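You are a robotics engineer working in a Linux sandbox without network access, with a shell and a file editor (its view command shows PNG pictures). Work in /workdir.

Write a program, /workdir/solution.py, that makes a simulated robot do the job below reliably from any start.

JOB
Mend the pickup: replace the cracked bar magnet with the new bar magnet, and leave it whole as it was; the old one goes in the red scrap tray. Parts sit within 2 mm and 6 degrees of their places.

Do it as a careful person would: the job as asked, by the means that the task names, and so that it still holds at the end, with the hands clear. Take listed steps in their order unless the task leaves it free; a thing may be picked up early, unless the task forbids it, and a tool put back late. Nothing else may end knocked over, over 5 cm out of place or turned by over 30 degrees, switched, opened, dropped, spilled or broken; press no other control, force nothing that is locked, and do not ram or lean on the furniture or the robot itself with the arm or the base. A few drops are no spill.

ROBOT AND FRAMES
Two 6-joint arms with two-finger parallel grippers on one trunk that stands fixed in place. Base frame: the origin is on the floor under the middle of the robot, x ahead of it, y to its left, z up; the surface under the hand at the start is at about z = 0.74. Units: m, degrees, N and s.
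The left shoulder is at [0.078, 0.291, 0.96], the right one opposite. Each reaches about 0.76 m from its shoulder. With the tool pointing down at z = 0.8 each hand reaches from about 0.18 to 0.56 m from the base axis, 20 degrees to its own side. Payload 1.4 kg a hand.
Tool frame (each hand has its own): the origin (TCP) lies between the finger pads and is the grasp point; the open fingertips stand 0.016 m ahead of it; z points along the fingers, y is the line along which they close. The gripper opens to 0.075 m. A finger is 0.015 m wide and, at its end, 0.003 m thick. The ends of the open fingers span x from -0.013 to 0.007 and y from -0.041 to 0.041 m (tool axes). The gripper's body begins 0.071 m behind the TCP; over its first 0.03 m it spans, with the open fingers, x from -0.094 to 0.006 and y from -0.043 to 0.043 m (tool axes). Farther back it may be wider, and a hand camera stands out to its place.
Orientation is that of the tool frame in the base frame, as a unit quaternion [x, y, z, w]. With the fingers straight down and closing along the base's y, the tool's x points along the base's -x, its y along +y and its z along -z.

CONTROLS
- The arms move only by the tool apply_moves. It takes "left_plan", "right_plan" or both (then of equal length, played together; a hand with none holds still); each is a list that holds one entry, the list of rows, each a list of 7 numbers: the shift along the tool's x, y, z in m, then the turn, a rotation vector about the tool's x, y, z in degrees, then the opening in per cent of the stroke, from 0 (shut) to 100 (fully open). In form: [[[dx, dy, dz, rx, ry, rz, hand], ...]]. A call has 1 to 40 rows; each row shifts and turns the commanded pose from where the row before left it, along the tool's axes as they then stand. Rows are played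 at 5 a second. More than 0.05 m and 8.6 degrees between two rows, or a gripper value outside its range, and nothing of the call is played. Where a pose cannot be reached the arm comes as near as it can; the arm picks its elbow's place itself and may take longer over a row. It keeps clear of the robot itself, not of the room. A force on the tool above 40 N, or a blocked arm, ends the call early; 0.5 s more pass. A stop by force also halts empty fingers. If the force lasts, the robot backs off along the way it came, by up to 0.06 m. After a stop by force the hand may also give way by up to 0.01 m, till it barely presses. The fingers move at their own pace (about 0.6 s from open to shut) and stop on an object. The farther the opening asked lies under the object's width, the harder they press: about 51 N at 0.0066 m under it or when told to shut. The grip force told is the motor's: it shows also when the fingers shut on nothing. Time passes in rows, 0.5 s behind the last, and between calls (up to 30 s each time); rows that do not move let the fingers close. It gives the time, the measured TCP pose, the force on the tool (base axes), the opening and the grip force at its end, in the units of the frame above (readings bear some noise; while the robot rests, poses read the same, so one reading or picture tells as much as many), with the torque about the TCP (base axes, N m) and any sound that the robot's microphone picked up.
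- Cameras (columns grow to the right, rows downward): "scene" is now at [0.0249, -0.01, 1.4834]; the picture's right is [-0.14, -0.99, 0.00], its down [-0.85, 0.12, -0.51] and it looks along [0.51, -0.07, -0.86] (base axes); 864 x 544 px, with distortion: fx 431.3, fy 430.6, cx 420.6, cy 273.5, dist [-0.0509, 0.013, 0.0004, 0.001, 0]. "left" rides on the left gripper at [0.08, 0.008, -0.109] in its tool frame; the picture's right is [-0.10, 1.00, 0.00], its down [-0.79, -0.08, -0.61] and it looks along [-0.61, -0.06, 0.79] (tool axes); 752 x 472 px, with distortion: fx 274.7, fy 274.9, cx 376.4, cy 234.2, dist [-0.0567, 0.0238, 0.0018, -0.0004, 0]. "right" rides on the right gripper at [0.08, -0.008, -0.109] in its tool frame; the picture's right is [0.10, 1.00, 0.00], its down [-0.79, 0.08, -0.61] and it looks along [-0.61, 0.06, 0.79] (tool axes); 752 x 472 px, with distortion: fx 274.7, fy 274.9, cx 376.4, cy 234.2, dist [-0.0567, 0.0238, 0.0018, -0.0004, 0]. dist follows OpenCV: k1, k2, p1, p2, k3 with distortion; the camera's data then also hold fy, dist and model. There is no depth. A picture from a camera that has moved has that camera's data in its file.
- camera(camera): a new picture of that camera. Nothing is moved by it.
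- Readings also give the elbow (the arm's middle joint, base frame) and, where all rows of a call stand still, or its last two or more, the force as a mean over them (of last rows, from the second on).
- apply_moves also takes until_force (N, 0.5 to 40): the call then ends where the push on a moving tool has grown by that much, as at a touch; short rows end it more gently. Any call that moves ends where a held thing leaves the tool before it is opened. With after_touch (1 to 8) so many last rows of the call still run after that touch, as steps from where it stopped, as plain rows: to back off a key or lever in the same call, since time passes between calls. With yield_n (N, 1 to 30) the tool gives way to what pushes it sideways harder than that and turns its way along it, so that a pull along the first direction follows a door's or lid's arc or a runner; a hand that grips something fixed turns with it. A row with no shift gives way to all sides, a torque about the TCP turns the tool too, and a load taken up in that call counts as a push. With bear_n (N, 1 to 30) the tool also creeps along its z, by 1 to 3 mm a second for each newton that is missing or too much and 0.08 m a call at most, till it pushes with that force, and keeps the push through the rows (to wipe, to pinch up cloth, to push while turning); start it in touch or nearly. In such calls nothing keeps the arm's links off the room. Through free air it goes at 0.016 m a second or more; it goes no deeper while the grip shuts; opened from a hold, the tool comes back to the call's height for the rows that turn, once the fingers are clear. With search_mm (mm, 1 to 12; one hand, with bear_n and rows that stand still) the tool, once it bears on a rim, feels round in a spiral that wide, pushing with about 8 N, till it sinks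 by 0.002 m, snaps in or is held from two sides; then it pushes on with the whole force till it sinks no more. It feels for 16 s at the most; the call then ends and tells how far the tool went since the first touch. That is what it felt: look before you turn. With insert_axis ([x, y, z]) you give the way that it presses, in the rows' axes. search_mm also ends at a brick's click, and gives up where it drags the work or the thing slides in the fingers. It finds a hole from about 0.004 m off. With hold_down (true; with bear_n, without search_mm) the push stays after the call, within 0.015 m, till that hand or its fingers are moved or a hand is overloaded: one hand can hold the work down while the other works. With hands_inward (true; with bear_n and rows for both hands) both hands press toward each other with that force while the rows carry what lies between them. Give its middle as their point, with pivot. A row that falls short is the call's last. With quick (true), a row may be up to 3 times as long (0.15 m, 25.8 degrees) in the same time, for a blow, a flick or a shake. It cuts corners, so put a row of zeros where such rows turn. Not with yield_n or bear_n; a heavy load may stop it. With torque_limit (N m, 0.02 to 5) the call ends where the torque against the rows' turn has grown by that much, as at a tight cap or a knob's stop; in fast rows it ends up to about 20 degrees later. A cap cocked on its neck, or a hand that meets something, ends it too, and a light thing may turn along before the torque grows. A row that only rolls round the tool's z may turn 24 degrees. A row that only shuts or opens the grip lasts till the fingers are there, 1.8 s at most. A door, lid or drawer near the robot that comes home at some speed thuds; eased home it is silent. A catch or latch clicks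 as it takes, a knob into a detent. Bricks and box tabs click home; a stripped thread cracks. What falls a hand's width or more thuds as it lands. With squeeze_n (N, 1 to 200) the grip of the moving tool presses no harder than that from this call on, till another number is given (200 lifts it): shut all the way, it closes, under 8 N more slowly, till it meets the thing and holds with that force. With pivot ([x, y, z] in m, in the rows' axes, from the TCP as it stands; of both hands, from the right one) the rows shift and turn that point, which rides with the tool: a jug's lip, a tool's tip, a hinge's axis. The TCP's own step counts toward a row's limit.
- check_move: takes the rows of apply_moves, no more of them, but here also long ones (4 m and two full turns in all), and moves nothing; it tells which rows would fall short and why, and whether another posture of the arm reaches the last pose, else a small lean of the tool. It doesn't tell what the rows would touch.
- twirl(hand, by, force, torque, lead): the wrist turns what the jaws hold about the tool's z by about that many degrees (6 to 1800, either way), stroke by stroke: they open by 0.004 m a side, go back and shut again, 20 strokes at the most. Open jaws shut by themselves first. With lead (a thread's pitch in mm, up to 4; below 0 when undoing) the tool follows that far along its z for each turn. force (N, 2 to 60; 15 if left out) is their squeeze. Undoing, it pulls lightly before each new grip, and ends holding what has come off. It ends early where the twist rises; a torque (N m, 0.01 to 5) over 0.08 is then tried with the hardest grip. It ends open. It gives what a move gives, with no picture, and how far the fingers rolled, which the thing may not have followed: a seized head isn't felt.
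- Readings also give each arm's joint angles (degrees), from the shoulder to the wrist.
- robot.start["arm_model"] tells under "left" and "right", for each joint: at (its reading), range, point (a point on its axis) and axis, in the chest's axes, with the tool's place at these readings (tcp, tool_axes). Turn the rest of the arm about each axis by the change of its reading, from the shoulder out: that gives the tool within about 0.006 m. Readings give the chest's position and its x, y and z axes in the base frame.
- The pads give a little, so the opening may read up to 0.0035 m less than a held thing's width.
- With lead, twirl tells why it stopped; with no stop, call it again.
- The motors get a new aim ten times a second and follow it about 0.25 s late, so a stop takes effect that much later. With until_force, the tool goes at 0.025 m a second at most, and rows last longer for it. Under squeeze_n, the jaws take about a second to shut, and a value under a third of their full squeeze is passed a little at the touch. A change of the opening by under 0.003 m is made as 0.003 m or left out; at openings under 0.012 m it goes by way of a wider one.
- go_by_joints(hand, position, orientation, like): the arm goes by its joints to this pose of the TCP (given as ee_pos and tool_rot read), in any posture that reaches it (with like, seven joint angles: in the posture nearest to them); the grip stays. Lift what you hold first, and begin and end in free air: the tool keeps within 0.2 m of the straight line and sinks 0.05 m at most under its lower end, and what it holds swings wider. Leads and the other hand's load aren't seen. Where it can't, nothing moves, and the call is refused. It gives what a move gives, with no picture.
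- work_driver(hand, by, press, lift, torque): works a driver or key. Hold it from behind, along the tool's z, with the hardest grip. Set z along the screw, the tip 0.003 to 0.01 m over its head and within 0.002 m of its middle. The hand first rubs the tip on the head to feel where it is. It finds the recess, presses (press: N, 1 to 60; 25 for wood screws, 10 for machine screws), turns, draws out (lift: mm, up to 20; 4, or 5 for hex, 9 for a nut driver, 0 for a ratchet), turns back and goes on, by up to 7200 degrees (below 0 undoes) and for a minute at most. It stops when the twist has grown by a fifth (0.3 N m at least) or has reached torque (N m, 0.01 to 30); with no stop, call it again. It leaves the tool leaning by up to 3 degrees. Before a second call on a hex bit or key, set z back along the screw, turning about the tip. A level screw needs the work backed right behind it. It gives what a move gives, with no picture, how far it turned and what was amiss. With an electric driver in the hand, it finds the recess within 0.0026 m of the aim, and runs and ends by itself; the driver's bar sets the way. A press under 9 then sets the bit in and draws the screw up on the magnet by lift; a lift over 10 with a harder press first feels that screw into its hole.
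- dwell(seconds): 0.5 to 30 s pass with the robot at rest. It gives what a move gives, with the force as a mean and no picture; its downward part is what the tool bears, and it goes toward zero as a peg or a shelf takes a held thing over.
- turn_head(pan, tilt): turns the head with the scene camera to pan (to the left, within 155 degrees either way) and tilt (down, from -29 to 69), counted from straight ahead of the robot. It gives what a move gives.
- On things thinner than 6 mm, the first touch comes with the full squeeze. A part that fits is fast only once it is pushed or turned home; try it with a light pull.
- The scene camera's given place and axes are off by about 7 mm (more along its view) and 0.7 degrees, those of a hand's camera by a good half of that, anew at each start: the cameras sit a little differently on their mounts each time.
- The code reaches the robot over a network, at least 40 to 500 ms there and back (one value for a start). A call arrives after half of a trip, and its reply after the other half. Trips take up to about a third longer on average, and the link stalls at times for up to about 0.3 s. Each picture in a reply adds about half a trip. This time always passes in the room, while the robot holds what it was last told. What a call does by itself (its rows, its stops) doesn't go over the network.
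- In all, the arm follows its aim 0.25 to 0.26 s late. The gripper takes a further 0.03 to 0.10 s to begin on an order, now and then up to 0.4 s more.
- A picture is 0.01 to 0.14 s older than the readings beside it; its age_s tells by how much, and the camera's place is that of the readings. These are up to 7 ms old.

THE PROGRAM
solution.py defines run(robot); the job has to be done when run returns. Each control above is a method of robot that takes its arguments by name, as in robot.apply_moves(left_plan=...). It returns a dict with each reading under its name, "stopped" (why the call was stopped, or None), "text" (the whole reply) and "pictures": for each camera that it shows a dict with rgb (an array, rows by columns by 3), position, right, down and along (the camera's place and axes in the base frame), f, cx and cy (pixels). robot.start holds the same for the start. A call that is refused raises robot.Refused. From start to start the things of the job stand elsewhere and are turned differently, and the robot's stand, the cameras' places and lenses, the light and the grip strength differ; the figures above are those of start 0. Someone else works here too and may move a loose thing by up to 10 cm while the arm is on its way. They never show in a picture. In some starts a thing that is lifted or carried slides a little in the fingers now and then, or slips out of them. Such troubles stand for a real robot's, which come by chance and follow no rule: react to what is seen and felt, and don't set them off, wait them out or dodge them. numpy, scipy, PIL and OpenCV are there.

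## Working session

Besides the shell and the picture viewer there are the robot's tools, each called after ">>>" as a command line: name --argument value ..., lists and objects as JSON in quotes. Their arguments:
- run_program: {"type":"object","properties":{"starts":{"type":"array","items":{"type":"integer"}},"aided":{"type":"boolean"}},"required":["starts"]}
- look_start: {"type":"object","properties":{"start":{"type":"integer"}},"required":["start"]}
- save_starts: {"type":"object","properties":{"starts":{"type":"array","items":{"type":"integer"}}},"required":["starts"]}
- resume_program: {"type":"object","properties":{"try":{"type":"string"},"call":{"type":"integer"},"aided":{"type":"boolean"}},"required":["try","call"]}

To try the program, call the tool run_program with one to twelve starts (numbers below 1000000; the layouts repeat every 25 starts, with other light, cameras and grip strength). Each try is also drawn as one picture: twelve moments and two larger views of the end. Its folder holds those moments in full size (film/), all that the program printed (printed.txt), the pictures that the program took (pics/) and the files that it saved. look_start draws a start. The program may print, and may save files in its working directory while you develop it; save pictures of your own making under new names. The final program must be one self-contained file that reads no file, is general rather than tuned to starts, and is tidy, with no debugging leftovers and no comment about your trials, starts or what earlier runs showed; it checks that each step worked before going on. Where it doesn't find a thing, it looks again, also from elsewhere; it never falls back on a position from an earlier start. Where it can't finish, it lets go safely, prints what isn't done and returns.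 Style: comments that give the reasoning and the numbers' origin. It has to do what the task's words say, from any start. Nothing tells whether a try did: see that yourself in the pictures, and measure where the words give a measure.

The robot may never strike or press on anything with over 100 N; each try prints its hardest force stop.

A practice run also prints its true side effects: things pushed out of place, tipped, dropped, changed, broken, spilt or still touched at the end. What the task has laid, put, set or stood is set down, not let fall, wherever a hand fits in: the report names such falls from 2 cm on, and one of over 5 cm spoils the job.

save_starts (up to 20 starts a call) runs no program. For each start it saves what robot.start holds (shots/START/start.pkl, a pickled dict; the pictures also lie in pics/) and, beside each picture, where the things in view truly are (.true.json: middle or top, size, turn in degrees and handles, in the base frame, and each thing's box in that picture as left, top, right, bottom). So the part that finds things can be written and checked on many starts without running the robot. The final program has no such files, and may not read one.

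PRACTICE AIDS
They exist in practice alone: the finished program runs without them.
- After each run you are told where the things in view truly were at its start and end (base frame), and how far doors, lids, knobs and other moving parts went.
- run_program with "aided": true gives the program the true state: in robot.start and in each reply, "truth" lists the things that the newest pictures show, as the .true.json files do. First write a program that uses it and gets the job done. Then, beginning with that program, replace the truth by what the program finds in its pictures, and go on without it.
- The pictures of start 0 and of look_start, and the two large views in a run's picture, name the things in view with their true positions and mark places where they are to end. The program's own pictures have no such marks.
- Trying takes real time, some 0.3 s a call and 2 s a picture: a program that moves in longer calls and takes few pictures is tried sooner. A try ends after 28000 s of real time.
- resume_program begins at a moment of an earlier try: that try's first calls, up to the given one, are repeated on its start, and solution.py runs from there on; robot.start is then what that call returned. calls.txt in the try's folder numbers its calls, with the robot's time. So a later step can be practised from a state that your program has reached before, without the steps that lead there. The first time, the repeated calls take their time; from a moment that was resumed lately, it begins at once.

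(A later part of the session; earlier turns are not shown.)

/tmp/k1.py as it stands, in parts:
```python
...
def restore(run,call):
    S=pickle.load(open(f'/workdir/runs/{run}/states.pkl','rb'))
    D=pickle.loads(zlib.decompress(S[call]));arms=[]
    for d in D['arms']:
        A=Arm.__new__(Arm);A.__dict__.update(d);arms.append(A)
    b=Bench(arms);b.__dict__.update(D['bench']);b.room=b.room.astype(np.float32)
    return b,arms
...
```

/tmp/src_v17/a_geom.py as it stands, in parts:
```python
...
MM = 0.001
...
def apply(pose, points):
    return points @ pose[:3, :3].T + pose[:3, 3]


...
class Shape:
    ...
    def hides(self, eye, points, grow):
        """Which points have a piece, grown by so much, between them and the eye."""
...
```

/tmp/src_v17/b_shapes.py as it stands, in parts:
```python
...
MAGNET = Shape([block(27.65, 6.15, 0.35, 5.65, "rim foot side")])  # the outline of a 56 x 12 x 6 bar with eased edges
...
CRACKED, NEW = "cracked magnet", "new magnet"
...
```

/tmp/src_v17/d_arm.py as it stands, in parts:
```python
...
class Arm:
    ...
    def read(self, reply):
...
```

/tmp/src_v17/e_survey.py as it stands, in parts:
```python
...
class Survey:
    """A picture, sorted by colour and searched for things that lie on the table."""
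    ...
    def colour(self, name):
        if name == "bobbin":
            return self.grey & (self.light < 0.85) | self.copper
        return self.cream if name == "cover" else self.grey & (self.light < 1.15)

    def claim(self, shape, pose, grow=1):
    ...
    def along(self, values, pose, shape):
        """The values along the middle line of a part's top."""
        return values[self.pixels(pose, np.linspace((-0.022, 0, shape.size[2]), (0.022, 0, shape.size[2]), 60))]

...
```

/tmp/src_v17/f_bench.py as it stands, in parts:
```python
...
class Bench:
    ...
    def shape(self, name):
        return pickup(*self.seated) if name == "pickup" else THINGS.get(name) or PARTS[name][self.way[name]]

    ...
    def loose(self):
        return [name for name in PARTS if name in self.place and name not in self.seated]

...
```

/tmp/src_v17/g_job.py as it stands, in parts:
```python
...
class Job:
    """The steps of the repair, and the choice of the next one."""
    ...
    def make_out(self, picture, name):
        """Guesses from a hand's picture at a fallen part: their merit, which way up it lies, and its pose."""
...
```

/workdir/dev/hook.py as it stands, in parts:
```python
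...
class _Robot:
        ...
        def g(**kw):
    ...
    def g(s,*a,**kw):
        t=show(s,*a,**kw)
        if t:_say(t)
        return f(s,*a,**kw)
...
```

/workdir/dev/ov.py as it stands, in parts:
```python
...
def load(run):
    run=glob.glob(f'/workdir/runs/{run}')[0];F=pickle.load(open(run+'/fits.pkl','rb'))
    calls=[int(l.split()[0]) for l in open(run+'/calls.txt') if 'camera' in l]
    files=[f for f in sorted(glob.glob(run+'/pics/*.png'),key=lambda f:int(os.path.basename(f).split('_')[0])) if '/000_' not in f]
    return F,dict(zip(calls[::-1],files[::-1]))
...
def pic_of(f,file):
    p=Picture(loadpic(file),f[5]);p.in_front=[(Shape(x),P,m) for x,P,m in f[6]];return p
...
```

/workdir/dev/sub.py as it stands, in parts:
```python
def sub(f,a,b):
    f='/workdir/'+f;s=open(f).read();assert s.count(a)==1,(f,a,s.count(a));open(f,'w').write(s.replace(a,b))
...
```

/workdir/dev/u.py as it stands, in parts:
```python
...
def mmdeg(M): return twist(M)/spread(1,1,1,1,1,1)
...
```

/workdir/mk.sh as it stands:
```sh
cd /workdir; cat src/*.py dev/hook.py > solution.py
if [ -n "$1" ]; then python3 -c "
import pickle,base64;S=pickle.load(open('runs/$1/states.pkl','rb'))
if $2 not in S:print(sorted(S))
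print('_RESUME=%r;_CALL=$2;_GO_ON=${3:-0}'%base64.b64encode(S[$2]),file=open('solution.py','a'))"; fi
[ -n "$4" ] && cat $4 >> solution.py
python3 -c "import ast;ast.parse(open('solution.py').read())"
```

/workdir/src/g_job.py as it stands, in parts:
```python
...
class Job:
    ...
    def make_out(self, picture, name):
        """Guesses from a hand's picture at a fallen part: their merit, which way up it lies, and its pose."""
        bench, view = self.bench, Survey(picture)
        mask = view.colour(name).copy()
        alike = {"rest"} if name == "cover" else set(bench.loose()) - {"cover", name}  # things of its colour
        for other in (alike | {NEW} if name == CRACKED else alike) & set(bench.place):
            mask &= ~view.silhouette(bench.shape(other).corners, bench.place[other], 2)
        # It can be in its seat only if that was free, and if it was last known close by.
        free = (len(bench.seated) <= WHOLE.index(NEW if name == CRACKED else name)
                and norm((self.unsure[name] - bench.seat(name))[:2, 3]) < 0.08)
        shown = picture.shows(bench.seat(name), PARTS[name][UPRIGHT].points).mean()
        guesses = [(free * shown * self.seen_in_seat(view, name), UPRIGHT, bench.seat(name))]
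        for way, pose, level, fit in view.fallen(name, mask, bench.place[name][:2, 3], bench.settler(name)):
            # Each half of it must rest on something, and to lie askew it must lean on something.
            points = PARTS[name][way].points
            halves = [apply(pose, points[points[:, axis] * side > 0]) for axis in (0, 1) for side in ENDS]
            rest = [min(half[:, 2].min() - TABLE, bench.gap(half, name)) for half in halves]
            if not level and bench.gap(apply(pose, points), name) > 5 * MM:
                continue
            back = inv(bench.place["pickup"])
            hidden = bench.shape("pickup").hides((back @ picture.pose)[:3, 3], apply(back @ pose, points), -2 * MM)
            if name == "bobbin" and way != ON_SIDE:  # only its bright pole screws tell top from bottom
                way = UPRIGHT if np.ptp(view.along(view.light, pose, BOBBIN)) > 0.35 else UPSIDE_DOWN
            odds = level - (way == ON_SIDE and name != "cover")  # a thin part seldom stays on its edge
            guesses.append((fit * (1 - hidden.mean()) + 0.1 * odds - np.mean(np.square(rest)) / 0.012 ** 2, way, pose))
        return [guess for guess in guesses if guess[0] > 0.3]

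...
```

```bash
cd /workdir && cat src/d_arm.py; cat dev/hook.py; cat sm.sh
```

```text
# ---------------------------------------------------------------- one arm

WRIST = np.array([-44, 0, -166]) * MM  # where the last two joints' axes meet, in the tool frame


def tool_pose(position, yaw, lean):
    """The tool pointing down, its camera toward the robot at yaw 0, leaning toward the camera by lean."""
    return frame(position, (0, 0, yaw)) @ frame(turn=(0, np.pi - lean, 0))


class Arm:
    """Moves one arm smoothly, making up for its joints' friction, and looks through its camera."""

    # Half of each joint's dead band and play (degrees): so far its aim must lead before the tool follows.
    BAND = np.array([0.33, 0.95, 0.3, 0.2, 0.36, 0.32])
    # The least turn of each joint that is worth carrying its aim across that band.
    LEAST = np.array([0.05, 0.15, 0.15, 0.15, 0.15, 0.15])
    ELBOW_UP = np.array([0.0, 20, 90, 60, 90, 0])  # the posture that the arm works in
    STRAIGHTEST = 28  # degrees of the elbow; with less, the hand sags by centimetres

    def __init__(self, robot, hand):
        self.robot, self.hand = robot, hand
        start = robot.start
        model = start["arm_model"][hand]
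        self.used = [k for k, axis in enumerate(model["axis"]) if norm(axis) > 0.5]  # of seven, one is a blank
        chest = np.array(start["chest axes"]).T
        self.model_angles, self.limits = (np.array(model[key])[self.used] for key in ("at", "range"))
        self.limits[2, 0] = self.STRAIGHTEST
        self.pivots = np.array(model["point"])[self.used] @ chest.T + start["chest position"]
        self.axes = np.array(model["axis"])[self.used] @ chest.T
        self.axes /= norm(self.axes, axis=1)[:, None]
        self.model_tool = frame(chest @ model["tcp"] + start["chest position"],
                                Rotation.from_matrix(chest @ np.array(model["tool_axes"]).T).as_rotvec())
        self.error = np.eye(4)  # shift, and turn about the TCP, from the read pose to the seen one
        self.read(start)
        self.aim = self.angles.copy()  # the joint angles of the commanded pose
        self.lag = np.zeros(6)  # by how much the aim leads the joints in free air
        self.slack = np.zeros(6)  # where each joint stands in its dead band, from -1 to 1
        self.grip = 100.0
        self.mount = inv(self.reading) @ Picture(start["pictures"][hand]).pose
        self.mount_match = 0.0
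        self.find_mount(start["pictures"][hand])

    def find_mount(self, data):
        """The camera sits some millimetres off its given place; the fingers in its picture tell where."""
        picture = Picture(data, self.mount)
        seen, match = picture.locate(fingers(self.opening), np.eye(4), spread(4, 4, 4, 0.4, 0.4, 0.4), 45)
        if match > self.mount_match:
            self.mount, self.mount_match = inv(seen) @ self.mount, match

    def forward(self, angles):
        """The tool's pose at these joint angles, and its Jacobian (per radian)."""
        moved, pivots, axes = np.eye(4), [], []
        for axis, pivot, angle in zip(self.axes, self.pivots, (angles - self.model_angles) * DEG):
            pivots.append(apply(moved, pivot))
            axes.append(moved[:3, :3] @ axis)
            turn = frame(turn=axis * angle)
            turn[:3, 3] = pivot - turn[:3, :3] @ pivot
            moved = moved @ turn
        pose = moved @ self.model_tool
        return pose, np.r_[np.cross(axes, pose[:3, 3] - pivots).T, np.transpose(axes)]

    def solve(self, reading, angles):
        """Joint angles near the given ones at which the tool reads so; None if out of reach."""
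        for _ in range(30):
            pose, jacobian = self.forward(angles)
            miss = np.r_[reading[:3, 3] - pose[:3, 3], twist(reading @ inv(pose))[3:]]
            if norm(miss) < 2e-5:
                return angles
            step = np.linalg.solve(jacobian.T @ jacobian + 1e-6 * np.eye(6), jacobian.T @ miss)
            angles = np.clip(angles + step / max(1, np.abs(step).max() / 0.4) / DEG, *self.limits.T)
        return None

    def reach(self, pose, angles=ELBOW_UP):
        """Joint angles near the given ones for this true pose; None if out of reach."""
        reading = self.corrected(pose, -1)
        if norm(apply(reading, WRIST) - self.pivots[0]) > 0.62:  # more than the arm's links add up to
            return None
        return self.solve(reading, angles)

    def reach_toward(self, pose, angles=ELBOW_UP):
        """The same, but where the arm would be too stretched, for a pose up to 5 cm nearer to the shoulder."""
        inward = (self.pivots[0] - pose[:3, 3]) * (1, 1, 0)
        for distance in np.arange(0, 0.05, 0.002):
            found = self.reach(frame(distance * inward / norm(inward)) @ pose, angles)
            if found is not None and found[2] > self.STRAIGHTEST + 4:
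                return found
        return None

    def motor(self, angles):
        """The pose of the wrist's motor in the tool frame; it stays behind as the tool rolls."""
        return frame((WRIST[0], 0, 0), (0, 0, -angles[5] * DEG * (self.axes[5] @ self.model_tool[:3, 2])))

    def corrected(self, pose, sign=1):
        """A read pose as it truly is, or with sign -1 a true pose as it will read."""
        error = self.error if sign > 0 else frame(*-twist(self.error).reshape(2, 3))
        result = error @ pose
        result[:3, 3] = pose[:3, 3] + error[:3, 3]
        return result

    @property
    def pose(self):
        return self.corrected(self.reading)

    def learn_pose(self, pose, reading=None):
        """The tool was seen to be at this pose, at its present reading or at an earlier one."""
        reading = self.reading if reading is None else reading
        self.error = pose @ inv(reading)
        self.error[:3, 3] = pose[:3, 3] - reading[:3, 3]

    def read(self, reply):
        self.reply = reply
        self.opening, self.push = reply[self.hand + "_opening"], reply[self.hand + "_wrist_force"][2]
        self.reading = frame(reply[self.hand + "_ee_pos"],
                             Rotation.from_quat(reply[self.hand + "_tool_rot"]).as_rotvec())
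        rounded = np.array(reply[self.hand + "_joint angles"])[self.used]
        exact = self.solve(self.reading, rounded)
        self.angles = rounded if exact is None else exact

    def play(self, aims, **options):
        """Play one row for each of these aims."""
        poses = [self.forward(angles)[0] for angles in [self.aim, *aims]]
        rows = [[*(twist(inv(a) @ b) / (1, 1, 1, DEG, DEG, DEG)).tolist(), self.grip]
                for a, b in zip(poses, poses[1:])]
        if norm(rows[0][:3]) > 0.045 or norm(rows[0][3:6]) > 8:  # too long a row: the hand was held far back
            self.play(np.linspace(self.aim, aims[0], 20))
            return self.play(aims, **options)
        self.read(self.robot.apply_moves(**{self.hand + "_plan": [rows]}, **options))
        self.aim = aims[-1].copy()
        if self.reply["stopped"] or "out of reach" in self.reply["text"]:
            self.aim = self.angles + self.lag  # the robot has given up the rest of the command
            raise Trouble(f"the {self.hand} arm stopped: {self.reply['stopped'] or 'out of reach'}")

    def follow(self, waypoints, contact=False):
        """Go along these joint angles, easing in and out, since an abrupt stop leaves the arm swinging.

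        With contact, what the arm falls short by is put down to a touch and not to its own sag."""
        path = np.array([self.angles, *waypoints])
        poses = [self.forward(angles)[0] for angles in path]
        steps = np.array([twist(inv(a) @ b) for a, b in zip(poses, poses[1:])])
        rows = np.max([norm(steps[:, :3], axis=1) / 0.018, norm(steps[:, 3:], axis=1) / (4 * DEG),
                       np.abs(np.diff(path, axis=0)).max(1) / 4], axis=0)
        marks = np.r_[0, np.cumsum(rows + 1e-6)]
        if marks[-1] > 45:  # too much for the 40 rows of one call
            self.follow(waypoints[:len(waypoints) // 2], contact)
            return self.follow(waypoints[len(waypoints) // 2:], contact)
        count = int(np.clip(marks[-1] + 5, 5, 38))
        eased = marks[-1] * (1 - np.cos(np.pi * np.arange(count + 1) / count)) / 2
        track = np.array([np.interp(eased, marks, column) for column in path.T]).T
        before, slack, aims = self.angles, self.slack, []
        for a, b in zip(track, track[1:]):
            slack = np.clip(slack + np.clip(2 * (b - a) / self.LEAST, -1, 1), -1, 1)
            aims.append(b + self.lag + (slack - self.slack) * self.BAND)
        self.play(aims + aims[-1:] * 2)
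        if track[-1, 2] < 40:  # with the elbow nearly straight, the arm swings on for a second or two
            self.play(aims[-1:] * 8)
        lag = aims[-1] - track[-1] if contact else self.aim - self.angles
        within = np.clip(self.slack + (lag - self.lag) / self.BAND, -1, 1)
        moved = self.angles - before
        self.slack = np.where((np.abs(track - before).max(0) > 1) | contact, slack,
                              np.where(np.abs(moved) > 0.12, np.sign(moved), within))
        self.lag = lag

    def line(self, start, goal, angles):
        """Joint angles along the way between two true poses, as straight as the reach allows; or None."""
        turn = twist(inv(start) @ goal)[3:]
        count = 1 + int(max(norm(goal[:3, 3] - start[:3, 3]) / 0.01, norm(turn) / (10 * DEG)))
        way = []
        for share in np.arange(1, count + 1) / count:
            pose = start @ frame(turn=turn * share)
            pose[:3, 3] += share * (goal[:3, 3] - start[:3, 3])
            angles = self.reach_toward(pose, angles)
            if angles is None:
                return None
            way.append(angles)
        return way

    def move(self, goal, contact=False):
        way = self.line(self.pose, goal, self.angles)
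        if way is None:
            raise Trouble(f"the {self.hand} arm does not reach {goal[:3, 3].round(3)}")
        self.follow(way, contact)

    def nudged(self, goal, angles):
        """Joint angles for the goal's place and heading, with the two stickiest joints left where they are."""
        goal, angles, wanted, free = self.corrected(goal, -1), angles.copy(), [0, 1, 2, 5], [0, 2, 3, 5]
        # With the hand nearly in line with the forearm, the other joints cannot do without them.
        if abs(np.linalg.det(self.forward(angles)[1][wanted][:, free])) < 0.005:
            wanted = free = list(range(6))
        for _ in range(4):
            pose, jacobian = self.forward(angles)
            miss = np.r_[goal[:3, 3] - pose[:3, 3], twist(goal @ inv(pose))[3:]]
            angles[free] += np.linalg.solve(jacobian[wanted][:, free], miss[wanted]) / DEG
        if angles[2] < self.STRAIGHTEST:
            raise Trouble(f"the {self.hand} arm would be too stretched")
        return angles

    def nudge(self, goal, contact=False):
        """A small step, which is the more exact for letting the tool tilt a little."""
        angles = self.nudged(goal, self.angles)
        self.follow([np.where(np.abs(angles - self.angles) < self.LEAST, self.angles, angles)], contact)

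    def poise(self, goal, start):
        """Go to the start pose, but with the sticky joints set for the goal, so that nudges get there."""
        angles = self.reach(goal)
        if angles is None:
            raise Trouble(f"the {self.hand} arm does not reach {goal[:3, 3].round(3)}")
        self.follow([self.nudged(start, angles)])

    def slanted(self, pose, height):
        """The pose so high up the best way down to it, which slants toward the shoulder.

        Elbow and wrist stray together by some millimetres, but along this line, so it decides only when
        the tool gets there and not where."""
        out = pose[:2, 3] - self.pivots[0, :2]
        return frame(height * np.r_[0.45 * out / norm(out), 1]) @ pose

    def sink(self, goal, entry, depth):
        """Go down, at most by depth past the goal, until something bears the hand; returns whether it does.

        The way slants until it is past the height entry over the goal."""
        free = self.push
        for aim in np.arange(entry - 5 * MM, -depth - 12 * MM, -4.5 * MM):
            before = self.pose[2, 3] - goal[2, 3]
            inside = before < entry - 1.5 * MM
            self.nudge(raised(goal, aim) if inside else self.slanted(raised(goal, entry), aim - entry), contact=True)
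            height, pressed = self.pose[2, 3] - goal[2, 3], self.push - free
            # In free air the force wavers by 2 N and the hand stays up to 4 mm behind its aim. A leaning wrist
            # folds rather than press much harder, so the two are added up. A stretched arm may stick for a whole
            # step, so short of the goal it takes more to be believed.
            held_back = pressed + (height - aim) / MM > (7 if height < 3 * MM else 12)
            if pressed > 5.5 or (before - height < 2 * MM and held_back):
                return True
            if height < -depth:
                break
        return False

    def bear(self, force, **options):
        """Let the robot push straight down with this force (N), for 4 s."""
        self.play([self.aim] * 20, bear_n=force, insert_axis=(-self.reading[2, :3]).tolist(), **options)
        self.aim = self.angles + self.lag  # once the push is taken off again, its own aim is back here

    def relax(self):
        """Stop pressing: aim at where the hand is."""
        self.follow([self.angles], contact=True)

    def set_opening(self, opening, **options):
        self.grip = float(np.clip(100 * opening / 0.075, 0, 100))
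        self.play([self.aim], **options)

    def look(self):
        """A picture from the hand's camera, in which the fingers are known to be in the way."""
        picture = Picture(self.robot.camera(camera=self.hand)["pictures"][self.hand], self.pose @ self.mount)
        picture.in_front = [(fingers(self.opening), self.pose, 0.8 * MM)]
        return picture




# ======== development hook
import pickle as _pk, traceback as _tb, time as _time
_F=open('log.txt','w');_FITS=[];_TR={};_S=dict(n=0,t=0,pic=None)
def _v(x): return ' '.join('%5.1f'%v for v in x)
def _md(M): return _v(twist(M)/spread(1,1,1,1,1,1))
def _say(*a): print('%3d %5.0f'%(_S['n'],_S['t']),*a,file=_F,flush=True)
def _nm(sh):
    for n,s in [*THINGS.items(),*((n.split()[-1]+('','/side','/down')[k],p) for n,v in PARTS.items() for k,p in enumerate(v)),('heldcover',HELD_COVER),('heldbob',BOBBIN.close),('tray',TRAY_OUTLINE),('board',BARE_BOARD)]:
        if s is sh: return n
    return 'P%d'%{15:0,16:1,17:2,24:3}.get(len(sh.pieces),9) if abs(sh.size[0]-.07)<1e-4 else 'fingers'
class _Robot:
    def __init__(s,r): s.r=r;s.start=r.start;s.Refused=r.Refused
    def __getattr__(s,k):
        f=getattr(s.r,k)
        def g(**kw):
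            try:o=f(**kw)
            except s.Refused as e:_S['n']+=1;_say('TROUBLE REFUSED',k,str(e)[:200]);print(_S['n'],'REFUSED');raise
            _S['n']+=1;_S['t']=o.get('t',_S['t'])
            if k=='camera' and kw['camera']!='scene' and 'last' in _S:
                h=kw['camera'];L=_S['last'];d=1000*(np.subtract(o['pictures'][h]['position'],L[h+'_ee_pos'])-Rotation.from_quat(L[h+'_tool_rot']).apply((.08,.008 if h=='left' else -.008,-.109)))
                if norm(d)>3.5:_say('      DRIFT',_v(d),'angles',_v(L[h+'_joint angles']))
            if 'left_ee_pos' in o:_S['last']=o
            if k=='camera':_S['pic']='%03d_%s'%(_S['n'],kw['camera'])
            if k=='camera' and o.get('truth'):
                T=o['truth'];T=T['things'] if isinstance(T,dict) else T
                _S['truth']={t['name']:t for t in T if 'centre' in t};_TR[_S['n']]=_S['truth']
            for l in o['text'].split('\n'):
                if l.startswith('heard') or 'leant' in l or 'reach' in l or 'short' in l:_say('   ',l)
            if o.get('stopped'):_say('    STOP',o['stopped'],o['left_ee_pos'],o['right_ee_pos'])
            return o
        return g
def _true(name):
    t=_S.get('truth',{}).get({NEW:'new bar magnet',CRACKED:'cracked bar magnet','bobbin':'wound bobbin','cover':'pickup cover'}[name])
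    if not t:return ''
    return 'TRUE %.1f %.1f z %.1f yaw %.1f tilt %.1f'%(*np.multiply(t['centre'],1000)-(0,0,740),t['yaw'],t['tilt'])
_loc=Picture.locate
def _locate(s,shape,expected,doubt,*a):
    r=_loc(s,shape,expected,doubt,*a)
    if s.size[0]<800 and _S.get('quiet')!=1:
        _say('      see %-7s %.2f'%(_nm(shape),r[1]),_md(inv(expected)@r[0]))
    _FITS.append((_S['pic'],_nm(shape),expected,r[0],r[1],s.pose,[(x.pieces,p,m) for x,p,m in s.in_front],shape.pieces if _nm(shape)=='fingers' else None))
    return r
Picture.locate=_locate
def _wrap(cls,k,show):
    f=getattr(cls,k)
    def g(s,*a,**kw):
        t=show(s,*a,**kw)
        if t:_say(t)
        return f(s,*a,**kw)
    setattr(cls,k,g)
def _after(cls,k,show):
    f=getattr(cls,k)
    def g(s,*a,**kw):
        r=f(s,*a,**kw);_say(show(s,r,*a,**kw));return r
    setattr(cls,k,g)
def _mv(k):
    f=getattr(Arm,k)
    def g(s,goal,*a,**kw):
        p=s.pose;n=_S.get('mv',0);f(s,goal,*a,**kw);q=s.pose
        if _S.get('mv',0)!=n:return
        _S['mv']=n+1
        _say('    %-5s'%k,_v(1000*(goal-p)[:3,3]),'|',_v(twist(goal@inv(p))[3:]/DEG),' left',_v(1000*(goal-q)[:3,3]),'|',_v(twist(goal@inv(q))[3:]/DEG),' F',_v(s.reply[s.hand+'_wrist_force']))
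    setattr(Arm,k,g)
_mv('move');_mv('nudge')
_sh=Job.see_held
def _see_held(J,arm,*a):
    h=J.held[2];q=_S.get('quiet');_S['quiet']=1
    try:r=_sh(J,arm,*a)
    finally:_S['quiet']=q
    if np.abs(twist(inv(h)@J.held[2])/spread(.6,.6,.6,1.5,1.5,1.5)).max()>1:_say('      SLID',_md(inv(h)@J.held[2]),'%.2f'%_FITS[-1][4],_true(J.held[0]))
    return r
Job.see_held=_see_held
_wrap(Job,'pick',lambda s,n,g:f'PICK {n} {g.arm.hand} lean {g.lean/DEG:.0f} ends {g.by_ends} off {g.offset/MM:.0f} way {s.bench.way[n]} at {_md(s.bench.place[n])}')
_wrap(Job,'lay_down',lambda s,g:f'LAY {_md(g)}')
_wrap(Job,'insert',lambda s,g:'INSERT')
_wrap(Job,'travel',lambda s,a,g:f'  travel {a.hand} err {_md(a.error)}')
_sg=Job.sight
def _sight(J,arm,p,n,d):
    import sys
    _sg(J,arm,p,n,d)
    f=sys._getframe(1)
    if f.f_code.co_name=='lower_into' and J.held:_say(f'  LANDED {_md(inv(f.f_locals["seat"])@arm.pose@J.held[2])} {_true(J.held[0])}')
Job.sight=_sight
def _quiet(cls,k):
    f=getattr(cls,k)
    def g(*a):
        q=_S.get('quiet');_S['quiet']=1
        try:return f(*a)
        finally:_S['quiet']=q
    setattr(cls,k,g)
_quiet(Job,'make_out');_quiet(Job,'seen_in_seat')
_after(Job,'make_out',lambda s,R,p,n:(lambda r:f'MADE OUT {n} merit {r[0]:.2f} way {r[1]} {_md(r[2])} {_true(n)}')(max(R,key=lambda g:g[0],default=(0,0,np.eye(4)))))
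_after(Job,'seen_in_seat',lambda s,r,p,n:f'  in seat {n} {r:.2f}')
_wrap(Job,'drag',lambda s,n,g,sh:f'DRAG {n} {g.arm.hand} lean {g.lean/DEG:.0f} by {_md(sh)}')
_wrap(Job,'lean_over',lambda s,a,g:'LEAN OVER')
_wrap(Job,'inspect',lambda s,n:f'INSPECT {n} {_md(s.bench.place[n])}')
_wrap(Job,'transfer',lambda s,n,t:f'TRANSFER {n} -> {t}')
_st=Job.steer
def _steer(arm,look,goal,entry,aside):
    o=[];_S['g']=goal
    def lk():
        q=_S.get('quiet');_S['quiet']=1
        try:g=look()
        finally:_S['quiet']=q
        gate=raised(g,entry);h=arm.pose[2,3]-gate[2,3];d=(arm.pose-arm.slanted(gate,h))[:2,3]/MM;u=g[:2,3]-arm.pivots[0,:2];u/=norm(u)
        o.append('%.1f %.1f h%.0f y%.1f'%(d@u,u[0]*d[1]-u[1]*d[0],h/MM,twist(arm.pose@inv(g))[5]/DEG));_S['g']=g;return g
    try:return _st(arm,lk,goal,entry,aside)
    finally:_say('  steer',' | '.join(o),' m%.2f'%_FITS[-1][4],'tilt',_v(twist(arm.pose@inv(_S['g']))[3:5]/DEG),'elbow %.0f'%arm.angles[2])
Job.steer=staticmethod(_steer)
_after(Job,'survey',lambda s,r:'ODD '+'; '.join(n+' '+_true(n) for n in (NEW,CRACKED,'bobbin','cover') if _true(n) and not _true(n).endswith('tilt 0.0')))
_after(Job,'survey',lambda s,r:'SURVEY '+'; '.join('%s %.0f %.0f %.0f'%(n,*1000*p[:2,3],heading(p)/DEG) for n,p in s.bench.place.items()))
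_after(Arm,'set_opening',lambda s,r,o,**k:'  grip %.1f -> %.1f'%(1000*o,1000*s.opening))
_ti=Trouble.__init__
def _tinit(s,*a): _ti(s,*a);_say('TROUBLE',*a);print(_S['n'],str(a[0])[:30],str(a[0])[55:75])
Trouble.__init__=_tinit
def _enc(J,x):
    if isinstance(x,Grasp):return ('G',J.arms.index(x.arm),[(n,k) for n,v in PARTS.items() for k,p in enumerate(v) if p is x.shape][0],(x.quarters,x.lean,x.offset))
    if isinstance(x,tuple):return ('T',*[_enc(J,v) for v in x])
    return x
def _dec(J,x):
    if isinstance(x,tuple):return (Grasp(J.arms[x[1]],PARTS[x[2][0]][x[2][1]],*x[3]) if isinstance(x[3],tuple) else grasps(J.arms[x[1]],PARTS[x[2][0]][x[2][1]],False)[x[3]]) if x[0]=='G' else tuple(_dec(J,v) for v in x[1:])
    return x
_ST={}
def _saver(k):
    f=getattr(Job,k)
    def g(J,*a):
        _ST.setdefault(_S['n'],_pk.dumps(dict(fn=k,args=_enc(J,a),job={n:_enc(J,v) for n,v in J.__dict__.items() if n not in('robot','arms','bench')},arms=[{n:v for n,v in A.__dict__.items() if n not in('robot','reply')} for A in J.arms],bench={n:(v.astype(np.float16) if n=='room' and v is not None else v) for n,v in J.bench.__dict__.items() if n not in('arms','failures')})))
        return f(J,*a)
    setattr(Job,k,g)
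for _k in('transfer','insert','lay_down','take_stock','inspect'):_saver(_k)
def _restore(robot):
    import base64,zlib
    D=_pk.loads(zlib.decompress(base64.b64decode(_RESUME)));J=Job.__new__(Job);J.robot=robot;J.arms=[]
    for d in D['arms']:
        A=Arm.__new__(Arm);A.__dict__.update(d);A.limits[2,0]=28;A.robot=robot;A.reply=robot.start;J.arms.append(A)
    J.bench=Bench(J.arms);J.bench.__dict__.update(D['bench']);J.bench.room=J.bench.room.astype(np.float32)
    J.__dict__.update({n:_dec(J,v) for n,v in D['job'].items()});_S['n']=_CALL
    if not hasattr(J,'in_vain'):J.in_vain={n:[] for n in PARTS}
    if not hasattr(J,'fitted'):J.fitted=set(J.bench.seated) if NEW in J.bench.seated else set()
    return J,D['fn'],_dec(J,D['args'])
def _resumed(robot):
    J,fn,a=_restore(robot)
    try:getattr(J,fn)(*a)
    except Trouble:
        if not _GO_ON:return
        Job.begin=Job.take_stock;return J.work()
    if _GO_ON:Job.begin=lambda s:0;J.work()
_RESUME=None;MISHAPS=(Trouble,)
_run=run
def run(robot):
    try: (_resumed if _RESUME else _run)(_Robot(robot))
    except Exception as e:
        _F.write(_tb.format_exc());print('EXC',repr(e))
    finally:
        _say('END cpu %.0f'%_time.process_time());_pk.dump(_FITS,open('fits.pkl','wb'));_F.close();_pk.dump(_TR,open('truth.pkl','wb'))
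        import zlib;_pk.dump({k:zlib.compress(v) for k,v in _ST.items()},open('states.pkl','wb'))
# sm.sh run-number : one block per start
for d in $(ls -d runs/$1_* | sort -t t -k3 -n); do echo "== $d"; grep -a 'PICK\|LANDED\|heard\|TROUBLE\|Error' $d/log.txt | python3 -c "
import sys,re
o=''
for l in sys.stdin:
    w=l.split()
    if 'PICK' in l:o+=' |%s %s %s'%(w[0],w[3][:3],'r' if ' right ' in l else '')
    elif 'LANDED' in l:o+=' [%s,%s,%s]'%tuple(w[3:6])
    elif 'heard' in l:o+=' '+w[-1].upper()
    else:o+=' !'+w[0]
print(o)"; done
```

```bash
cd /workdir && grep -a -n "INSPECT\|MADE OUT\|TROUBLE\|PICK\|TRANSFER\|SURVEY\|ODD" runs/080_start114/log.txt | cut -c1-220 | head -80
cat > /tmp/k7.py <<'E'
src=open('/workdir/dev/ov.py').read().split("if __name__")[0];exec(src)
F,files=load('080_start114');ims=[]
for c in 137,145:
    fs=[f for f in F if f[0] and int(f[0].split('_')[0])==c]
    f=fs[0]
    p=pic_of(f,files[c]);v=Survey(p);e=f[2]
    print(c,[(g[1],round(g[4],2)) for g in fs][:6])
    im=p.rgb.astype(np.uint8)
    m=np.zeros_like(im);m[v.grey]=(128,128,128);m[v.cream&~v.grey]=(255,255,180);m[v.red]=(255,0,0);m[v.dull&~v.grey&~v.cream]=(160,100,30);m[v.bare]=(0,80,80)
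    ims.append(np.hstack([im,m]))
    r=cv2.GaussianBlur(p.rgb,(0,0),.7)+4
    print(' light',v.along(v.light,f[3],MAGNET).round(2)[::6],'tint',v.along(v.tint,f[3],MAGNET).round(2)[::6])
    print(' yellow',v.along(np.log(r[...,1]/r[...,2]),f[3],MAGNET).round(2)[::6])
cv2.imwrite('/workdir/pics/m1.png',np.vstack(ims)[...,::-1])
E
python3 /tmp/k7.py
```

```text
3:  4    10 ODD 
4:  4    10 SURVEY body 0 0 0; pickup 554 234 -90; leaflet 639 364 -86; tray 567 -56 -90; rest 485 64 -89; new magnet 427 90 -115; cracked magnet 554 234 -90; bobbin 554 234 -90; cover 554 234 -90; sill 551 236 -90
7:  4    10 TRANSFER cover -> table
8:  4    10 PICK cover left lean 10 ends False off 0 way 0 at 554.3 234.0 768.0   0.0   0.0 -89.6
32: 30    68 TROUBLE the held thing left the tool (fake)
34: 34    77 ODD cover TRUE 474.0 327.0 z 11.0 yaw -108.0 tilt 180.0
35: 34    77 SURVEY body 0 0 0; pickup 554 234 -90; leaflet 639 364 -86; tray 567 -56 -90; rest 485 64 -89; new magnet 427 90 -115; cracked magnet 554 234 -90; bobbin 554 234 -90; cover 482 330 -108; sill 551 236 -90
36: 34    77 INSPECT cover 482.1 329.9 740.0  -0.0  -0.0 -108.4
41: 37    90 MADE OUT cover merit 0.83 way 2 480.3 331.5 740.0  -0.0  -0.0 -107.3 TRUE 474.0 327.0 z 11.0 yaw -108.0 tilt 180.0
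42: 37    90 TRANSFER bobbin -> table
43: 37    90 PICK bobbin left lean 10 ends False off 0 way 0 at 554.3 234.0 776.0   0.0   0.0 -89.6
59: 55   133 TROUBLE the held thing left the tool (fake)
61: 59   142 ODD cover TRUE 474.0 327.0 z 11.0 yaw -108.0 tilt 180.0
62: 59   142 SURVEY body 0 0 0; pickup 554 234 -90; leaflet 639 364 -86; tray 567 -56 -90; rest 485 64 -89; new magnet 427 90 -115; cracked magnet 554 234 -90; bobbin 484 222 -90; cover 482 330 -108; sill 551 236 -90
63: 59   142 INSPECT bobbin 483.9 222.0 740.0   0.0   0.0 -89.9
68: 62   156 MADE OUT bobbin merit 0.88 way 0 483.9 222.7 740.0  -0.0  -0.0 -90.2 TRUE 475.0 219.0 z 6.0 yaw -90.0 tilt 0.0
69: 62   156 INSPECT cover 482.1 329.9 740.0  -0.0  -0.0 -108.4
74: 65   167 MADE OUT cover merit 0.85 way 2 480.3 331.5 740.0  -0.0  -0.0 -107.3 TRUE 474.0 327.0 z 11.0 yaw -108.0 tilt 180.0
75: 65   167 TRANSFER cracked magnet -> tray
76: 65   167 PICK cracked magnet left lean 10 ends False off 0 way 0 at 554.3 234.0 769.5   0.0   0.0 -89.6
91: 83   222 TROUBLE the held thing left the tool (fake)
93: 87   232 ODD cracked magnet TRUE 421.0 146.0 z 3.0 yaw -25.0 tilt 180.0; cover TRUE 474.0 327.0 z 11.0 yaw -108.0 tilt 180.0
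94: 87   232 SURVEY body 0 0 0; pickup 554 234 -90; leaflet 639 364 -86; tray 567 -56 -90; rest 485 64 -89; new magnet 427 90 -115; cracked magnet 430 149 -25; bobbin 484 222 -90; cover 482 330 -108; sill 551 236 -90
95: 87   232 INSPECT cracked magnet 429.6 149.3 740.0   0.0   0.0 -24.8
99: 90   246 MADE OUT cracked magnet merit 0.93 way 0 431.2 152.2 740.0   0.0   0.0 -24.9 TRUE 421.0 146.0 z 3.0 yaw -25.0 tilt 180.0
100: 90   246 INSPECT cover 482.1 329.9 740.0  -0.0  -0.0 -108.3
105: 93   257 MADE OUT cover merit 0.86 way 2 480.5 331.5 740.0  -0.0  -0.0 -107.4 TRUE 474.0 327.0 z 11.0 yaw -108.0 tilt 180.0
106: 93   257 TRANSFER cracked magnet -> tray
107: 93   257 PICK cracked magnet left lean 15 ends False off 0 way 0 at 431.2 152.2 740.0   0.0   0.0 -24.9
126:118   320 TRANSFER cracked magnet -> tray
127:118   320 PICK cracked magnet right lean 30 ends False off 0 way 0 at 439.0   1.4 740.0   0.0   0.0  -0.1
133:123   343 TROUBLE the right hand does not see the cracked magnet where it was
137:128   357 ODD cracked magnet TRUE 428.0 -74.0 z 3.0 yaw -1.0 tilt 180.0; cover TRUE 474.0 327.0 z 11.0 yaw -108.0 tilt 180.0
138:128   357 SURVEY body 0 0 0; pickup 554 234 -90; leaflet 639 364 -86; tray 567 -56 -90; rest 485 64 -89; new magnet 427 90 -115; cracked magnet 439 -71 -0; bobbin 484 222 -90; cover 482 330 -108; sill 551 236 -90
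139:128   357 INSPECT cover 482.1 329.9 740.0  -0.0  -0.0 -108.3
144:131   371 MADE OUT cover merit 0.86 way 2 480.5 331.5 740.0  -0.0  -0.0 -107.4 TRUE 474.0 327.0 z 11.0 yaw -108.0 tilt 180.0
145:131   371 TRANSFER cracked magnet -> tray
146:131   371 PICK cracked magnet right lean 25 ends False off 0 way 0 at 438.9 -70.9 740.0   0.0   0.0  -0.4
151:137   404 TROUBLE the right hand does not see the cracked magnet where it was
156:142   417 ODD cracked magnet TRUE 428.0 -74.0 z 3.0 yaw -1.0 tilt 180.0; cover TRUE 474.0 327.0 z 11.0 yaw -108.0 tilt 180.0
157:142   417 SURVEY body 0 0 0; pickup 554 234 -90; leaflet 639 364 -86; tray 567 -56 -90; rest 485 64 -89; new magnet 427 90 -115; cracked magnet 439 -71 -0; bobbin 484 222 -90; cover 482 330 -108; sill 551 236 -90
158:142   417 INSPECT cracked magnet 439.0 -70.9 740.0   0.0   0.0  -0.4
163:145   431 MADE OUT cracked magnet merit 0.82 way 0 533.9 -58.1 740.0   0.0   0.0 -90.0 TRUE 428.0 -74.0 z 3.0 yaw -1.0 tilt 180.0
164:145   431 INSPECT cover 482.1 329.9 740.0  -0.0  -0.0 -108.3
170:149   450 MADE OUT cover merit 0.85 way 2 480.8 331.4 740.0  -0.0  -0.0 -107.3 TRUE 474.0 327.0 z 11.0 yaw -108.0 tilt 180.0
171:149   450 TRANSFER new magnet -> pickup
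172:149   450 PICK new magnet left lean 10 ends False off 0 way 0 at 426.7  90.2 740.0  -0.0  -0.0 -115.2
188:168   499 TROUBLE the held thing left the tool (fake)
192:174   511 ODD cracked magnet TRUE 428.0 -74.0 z 3.0 yaw -1.0 tilt 180.0; cover TRUE 474.0 327.0 z 11.0 yaw -108.0 tilt 180.0
193:174   511 SURVEY body 0 0 0; pickup 554 234 -90; leaflet 639 364 -86; tray 567 -56 -90; rest 485 64 -89; new magnet 434 114 -145; bobbin 484 222 -90; cover 482 330 -108; sill 551 236 -90; cracked magnet 439 -71 180
194:174   511 INSPECT new magnet 433.5 114.2 740.0  -0.0  -0.0 -144.9
198:177   525 MADE OUT new magnet merit 0.79 way 0 432.8 119.2 740.0  -0.0  -0.0 -145.0 TRUE 424.0 111.0 z 3.0 yaw -145.0 tilt 0.0
199:177   525 INSPECT cover 482.1 329.9 740.0  -0.0  -0.0 -108.3
204:180   538 MADE OUT cover merit 0.86 way 2 480.4 331.5 740.0  -0.0  -0.0 -107.4 TRUE 474.0 327.0 z 11.0 yaw -108.0 tilt 180.0
205:180   538 TRANSFER cracked magnet -> tray
206:180   538 PICK cracked magnet right lean 30 ends False off 0 way 0 at 439.0 -70.9 740.0   0.0   0.0 179.8
211:186   565 TROUBLE the right hand does not see the cracked magnet where it was
216:191   578 ODD cracked magnet TRUE 428.0 -74.0 z 3.0 yaw -1.0 tilt 180.0; cover TRUE 474.0 327.0 z 11.0 yaw -108.0 tilt 180.0
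217:191   578 SURVEY body 0 0 0; pickup 554 234 -90; leaflet 639 364 -86; tray 567 -56 -90; rest 485 64 -89; new magnet 433 114 -145; bobbin 484 222 -90; cover 482 330 -108; sill 551 236 -90; cracked magnet 439 -71 180
218:191   578 INSPECT cracked magnet 438.9 -71.0 740.0   0.0   0.0 179.6
223:194   594 MADE OUT cracked magnet merit 0.77 way 0 533.9 -57.9 740.0   0.0   0.0 -89.8 TRUE 428.0 -74.0 z 3.0 yaw -1.0 tilt 180.0
224:194   594 INSPECT cover 482.2 329.9 740.0  -0.0  -0.0 -108.3
230:198   612 MADE OUT cover merit 0.86 way 2 480.3 331.4 740.0  -0.0  -0.0 -107.4 TRUE 474.0 327.0 z 11.0 yaw -108.0 tilt 180.0
231:198   612 TRANSFER new magnet -> pickup
232:198   612 PICK new magnet left lean 15 ends False off 0 way 0 at 433.5 114.2 740.0  -0.0  -0.0 -145.0
261:235   686 TRANSFER bobbin -> pickup
262:235   686 PICK bobbin left lean 15 ends False off 0 way 0 at 483.9 222.1 740.0   0.0   0.0 -89.9
294:277   752 TRANSFER cover -> upright
295:277   752 PICK cover left lean 45 ends False off 24 way 2 at 480.3 331.4 740.0  -0.0  -0.0 -107.4
317:307   824 INSPECT cover 432.4 217.2 740.0   0.0   0.0 -86.0
322:310   832 MADE OUT cover merit 0.94 way 0 416.7 205.0 740.0   0.0   0.0 -87.8 TRUE 409.0 201.0 z 11.0 yaw 92.0 tilt 0.0
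323:310   832 TRANSFER cover -> pickup
324:310   832 PICK cover left lean 10 ends False off 0 way 0 at 416.7 205.0 740.0   0.0   0.0 -87.8
358:358   945 ODD cracked magnet TRUE 428.0 -74.0 z 3.0 yaw -1.0 tilt 180.0
359:358   945 SURVEY body 0 0 0; pickup 554 234 -90; leaflet 639 364 -86; tray 567 -56 -90; rest 485 64 -89; new magnet 554 234 -90; bobbin 554 234 -90; cover 554 234 -90; sill 551 236 -90; cracked magnet 439 -71 180
360:358   945 TRANSFER cracked magnet -> tray
361:358   945 PICK cracked magnet right lean 25 ends False off 0 way 0 at 439.0 -70.9 740.0   0.0   0.0 179.9
365:363   973 TROUBLE the right hand does not see the cracked magnet where it was
370:368   987 ODD cracked magnet TRUE 428.0 -74.0 z 3.0 yaw -1.0 tilt 180.0
371:368   987 SURVEY body 0 0 0; pickup 554 234 -90; leaflet 639 364 -86; tray 567 -56 -90; rest 485 64 -89; new magnet 554 234 -90; bobbin 554 234 -90; cover 554 234 -90; sill 551 236 -90; cracked magnet 439 -71 180
137 [('magnet', 0.1), ('magnet', 0.22)]
 light [  0.66   0.69   0.66   0.67   0.64   0.66   0.62   0.63   0.59   0.58] tint [  0.91   0.76   0.83   0.77   0.77   0.76   0.88   0.86   0.77   0.74]
 yellow [  0.32   0.26   0.29   0.26   0.26   0.26   0.31   0.30   0.26   0.25]
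145 [('tray', 0.68), ('magnet', 0.26), ('magnet', 0.8), ('magnet', 0.81), ('magnet', 0.84), ('magnet', 0.9)]
 light [  1.01   1.01   0.99   0.96   0.96   0.98   0.99   0.98   0.95   0.93] tint [  1.54   1.56   1.59   1.65   1.64   1.57   1.53   1.55   1.56   1.58]
 yellow [  0.21   0.23   0.22   0.25   0.24   0.22   0.19   0.21   0.21   0.21]
```

View /workdir/pics/m1.png

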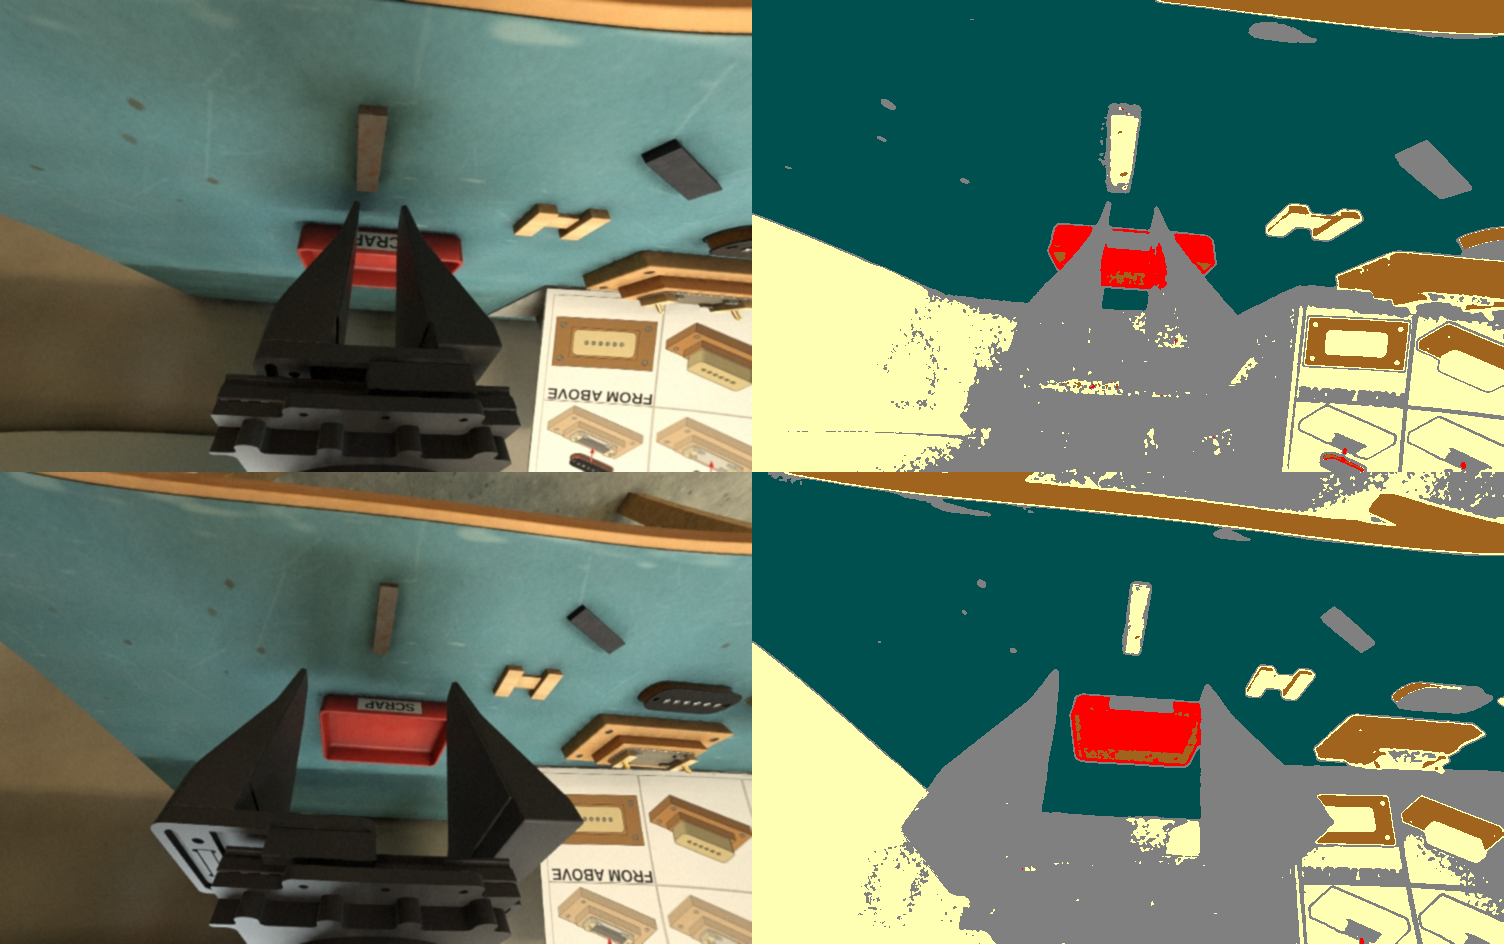

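```bash
cd /workdir && cat dev/sub.py && cat > /tmp/e1.py <<'E'
exec(open('/workdir/dev/sub.py').read())
sub(E,'''        return self.cream if name == "cover" else self.grey & (self.light < 1.15)
''','''        if name == CRACKED:  # where the light falls on its rust, that is like cream in the shade
            return self.colour(NEW) | self.cream & (self.light < 0.95)
        return self.cream if name == "cover" else self.grey & (self.light < 1.15)
''')
sub(G,'''        alike = {"rest"} if name == "cover" else set(bench.loose()) - {"cover", name}  # things of its colour
        for other in (alike | {NEW} if name == CRACKED else alike) & set(bench.place):
''','''        alike = {"cover": {"rest"}, CRACKED: {"rest", NEW, *bench.loose()}}.get(name, set(bench.loose()) - {"cover"})
        for other in alike & set(bench.place) - {name}:  # things of its colour
''')
sub(G,'''            back = inv(bench.place["pickup"])
            hidden = bench.shape("pickup").hides((back @ picture.pose)[:3, 3], apply(back @ pose, points), -2 * MM)
''','''            hidden = False  # what is hidden cannot have been seen; so the tray's grey label is not taken for a magnet
            for other, margin in ("pickup", -2 * MM), ("tray", 0):
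                back = inv(bench.place[other])
                hidden |= bench.shape(other).hides((back @ picture.pose)[:3, 3], apply(back @ pose, points), margin)
''')
E
python3 /tmp/e1.py && awk 'length>120' src/*.py; cat /tmp/k1.py; cat /tmp/k6.py
```

```text
def sub(f,a,b):
    f='/workdir/'+f;s=open(f).read();assert s.count(a)==1,(f,a,s.count(a));open(f,'w').write(s.replace(a,b))
A,B,C,D,E,F,G=['src/'+n for n in 'a_geom.py b_shapes.py c_pic.py d_arm.py e_survey.py f_bench.py g_job.py'.split()]
exec(open('/workdir/dev/u.py').read())
import zlib
def restore(run,call):
    S=pickle.load(open(f'/workdir/runs/{run}/states.pkl','rb'))
    D=pickle.loads(zlib.decompress(S[call]));arms=[]
    for d in D['arms']:
        A=Arm.__new__(Arm);A.__dict__.update(d);arms.append(A)
    b=Bench(arms);b.__dict__.update(D['bench']);b.room=b.room.astype(np.float32)
    return b,arms
for run,call,name in(('073_start222',283,'cover'),('073_start198',4,'cover')):
    b,arms=restore(run,call)
    seat=b.seat(name)
    for g in grasps(arms[0],COVER):
        if g.offset or g.by_ends:continue
        e=b.effort(name,g,seat)
        if e==np.inf:continue
        a=arms[0].reach(seat@g.pose)
        st=arms[0].slanted(raised(seat@g.pose,.0186),.024)
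        try:n=arms[0].nudged(st,a)[2]
        except Trouble:n=0
        try:n2=arms[0].nudged(raised(seat@g.pose,.0186),a)[2]
        except Trouble:n2=0
        print(run,g.quarters,round(g.lean/DEG),'%.1f'%e,a.round(),'start %.0f gate %.0f'%(n,n2))
src=open('/workdir/dev/ov.py').read().split("if __name__")[0];exec(src)
ims=[];n=0
runs=sorted(glob.glob('runs/07[3-9]_*'))
for run in runs[int(sys.argv[1])::2]:
    run=os.path.basename(run)
    try:F,files=load(run)
    except Exception as e:continue
    log=open(f'runs/{run}/log.txt').read().split('\n')
    calls=[(int(l.split()[0]),l.split('see the ')[1].split(' where')[0]) for l in log if 'TROUBLE' in l and 'does not see' in l]
    for c,name in calls:
        if name not in PARTS:continue
        fs=[f for f in F if f[0] and int(f[0].split('_')[0])==c]
        if not fs:continue
        f=fs[0];p=pic_of(f,files[c]);v=Survey(p);e=f[2];shape=SH[f[1]]
        col=(v.cream if name=='cover' else v.grey|v.colour(name))|~v.unclaimed
        tilts=(1,1,1,.05,.05,1) if shape.size[1]<.008 else 1
        out=[]
        for spot,fill in v.patches(v.colour(name),*shape.size[:2],shape.size[2]/2,1,e[:2,3]):
            s=aligned(spot,e);d=norm((s-e)[:2,3])
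            pose,m=p.fit(shape,s,e,FAR*tilts)
            i,a=v.overlap(shape,pose,v.solid&col)
            out.append('d %.0f fill %.2f fit %.2f col %.2f'%(1000*d,fill,m,i-2*a-.25))
            if d<.03: ims.append(draw(p,[(shape,e),(shape,pose)],(256,40,496,300),1,f'{run[:3]}_{run[9:]} {c}'))
        print(run,c,f[1],'old %.2f'%max(x[4] for x in fs),out,flush=True)
if ims:sheet(ims,6,f'/workdir/pics/m{int(sys.argv[1])+1}.png')
```

```bash
cd /workdir && cat > /tmp/k8.py <<'E'
src=open('/workdir/dev/ov.py').read().split("if __name__")[0];exec(src)
exec(open('/tmp/k1.py').read().split("for run,call")[0].split('\n',1)[1])
run='080_start114'
F,files=load(run)
S=pickle.load(open(f'/workdir/runs/{run}/states.pkl','rb'));print(sorted(S))
for st,c in (142,145),(191,194),(87,90):
    b,arms=restore(run,st);J=Job.__new__(Job);J.bench=b;J.unsure={CRACKED:b.place[CRACKED]}
    fs=[f for f in F if f[0] and int(f[0].split('_')[0])==c]
    p=pic_of(fs[-1],files[c])
    for m,w,pose in sorted(J.make_out(p,CRACKED),key=lambda g:-g[0])[:5]:print(c,'%.2f'%m,w,mmdeg(pose))
E
python3 /tmp/k8.py; sh mk.sh 080_start114 128 1
```

```text
[4, 28, 30, 34, 37, 54, 55, 59, 62, 65, 81, 83, 87, 90, 93, 107, 118, 123, 128, 131, 137, 142, 145, 149, 166, 168, 174, 177, 180, 186, 191, 194, 198, 215, 235, 252, 277, 294, 307, 310, 327, 352, 358, 363, 368, 371, 374, 379, 384, 387, 390, 395, 400, 403]
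145 0.98 0 [443.50 -68.42 740.00   0.00   0.00  -1.36]
145 0.97 0 [440.89 -68.48 740.00   0.00   0.00 178.67]
194 1.00 0 [443.01 -67.96 740.00   0.00   0.00 178.56]
194 0.97 0 [440.57 -68.00 740.00   0.00   0.00 178.57]
90 1.00 0 [431.20 152.25 740.00   0.00   0.00 -24.94]
90 1.00 0 [431.06 152.30 740.00   0.00   0.00 -24.92]
```

>>> resume_program --try "runs/080_start114" --call 128 --aided true

```text
start 114: the program ran to its end; ended at 755 s after 187 calls; force stops 0; side effects: none; picture: runs/081_start114/film.png
truly, at the start (base frame, m): new bar magnet middle [0.417, 0.087, 0.743], turned -116.0 degrees; wound bobbin middle [0.545, 0.23, 0.782], turned -90.0 degrees; pickup cover middle [0.545, 0.23, 0.779], turned -90.0 degrees; red scrap tray top [0.555, -0.06, 0.744], turned -90.0 degrees; magnet rest middle [0.475, 0.06, 0.744], turned -90.0 degrees; red scrap tray middle [0.555, -0.06, 0.752], turned -90.0 degrees; pickup leaflet middle [0.702, 0.362, 0.873], turned -86.0 degrees
truly, at the end (base frame, m): wound bobbin middle [0.544, 0.23, 0.782], turned -90.0 degrees; pickup cover middle [0.545, 0.23, 0.779], turned 90.0 degrees; cracked bar magnet middle [0.559, -0.059, 0.747], turned 0.0 degrees; red scrap tray top [0.555, -0.06, 0.744], turned -90.0 degrees
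Done: the new magnet is in the pickup, and the cracked one is in the scrap tray.
```

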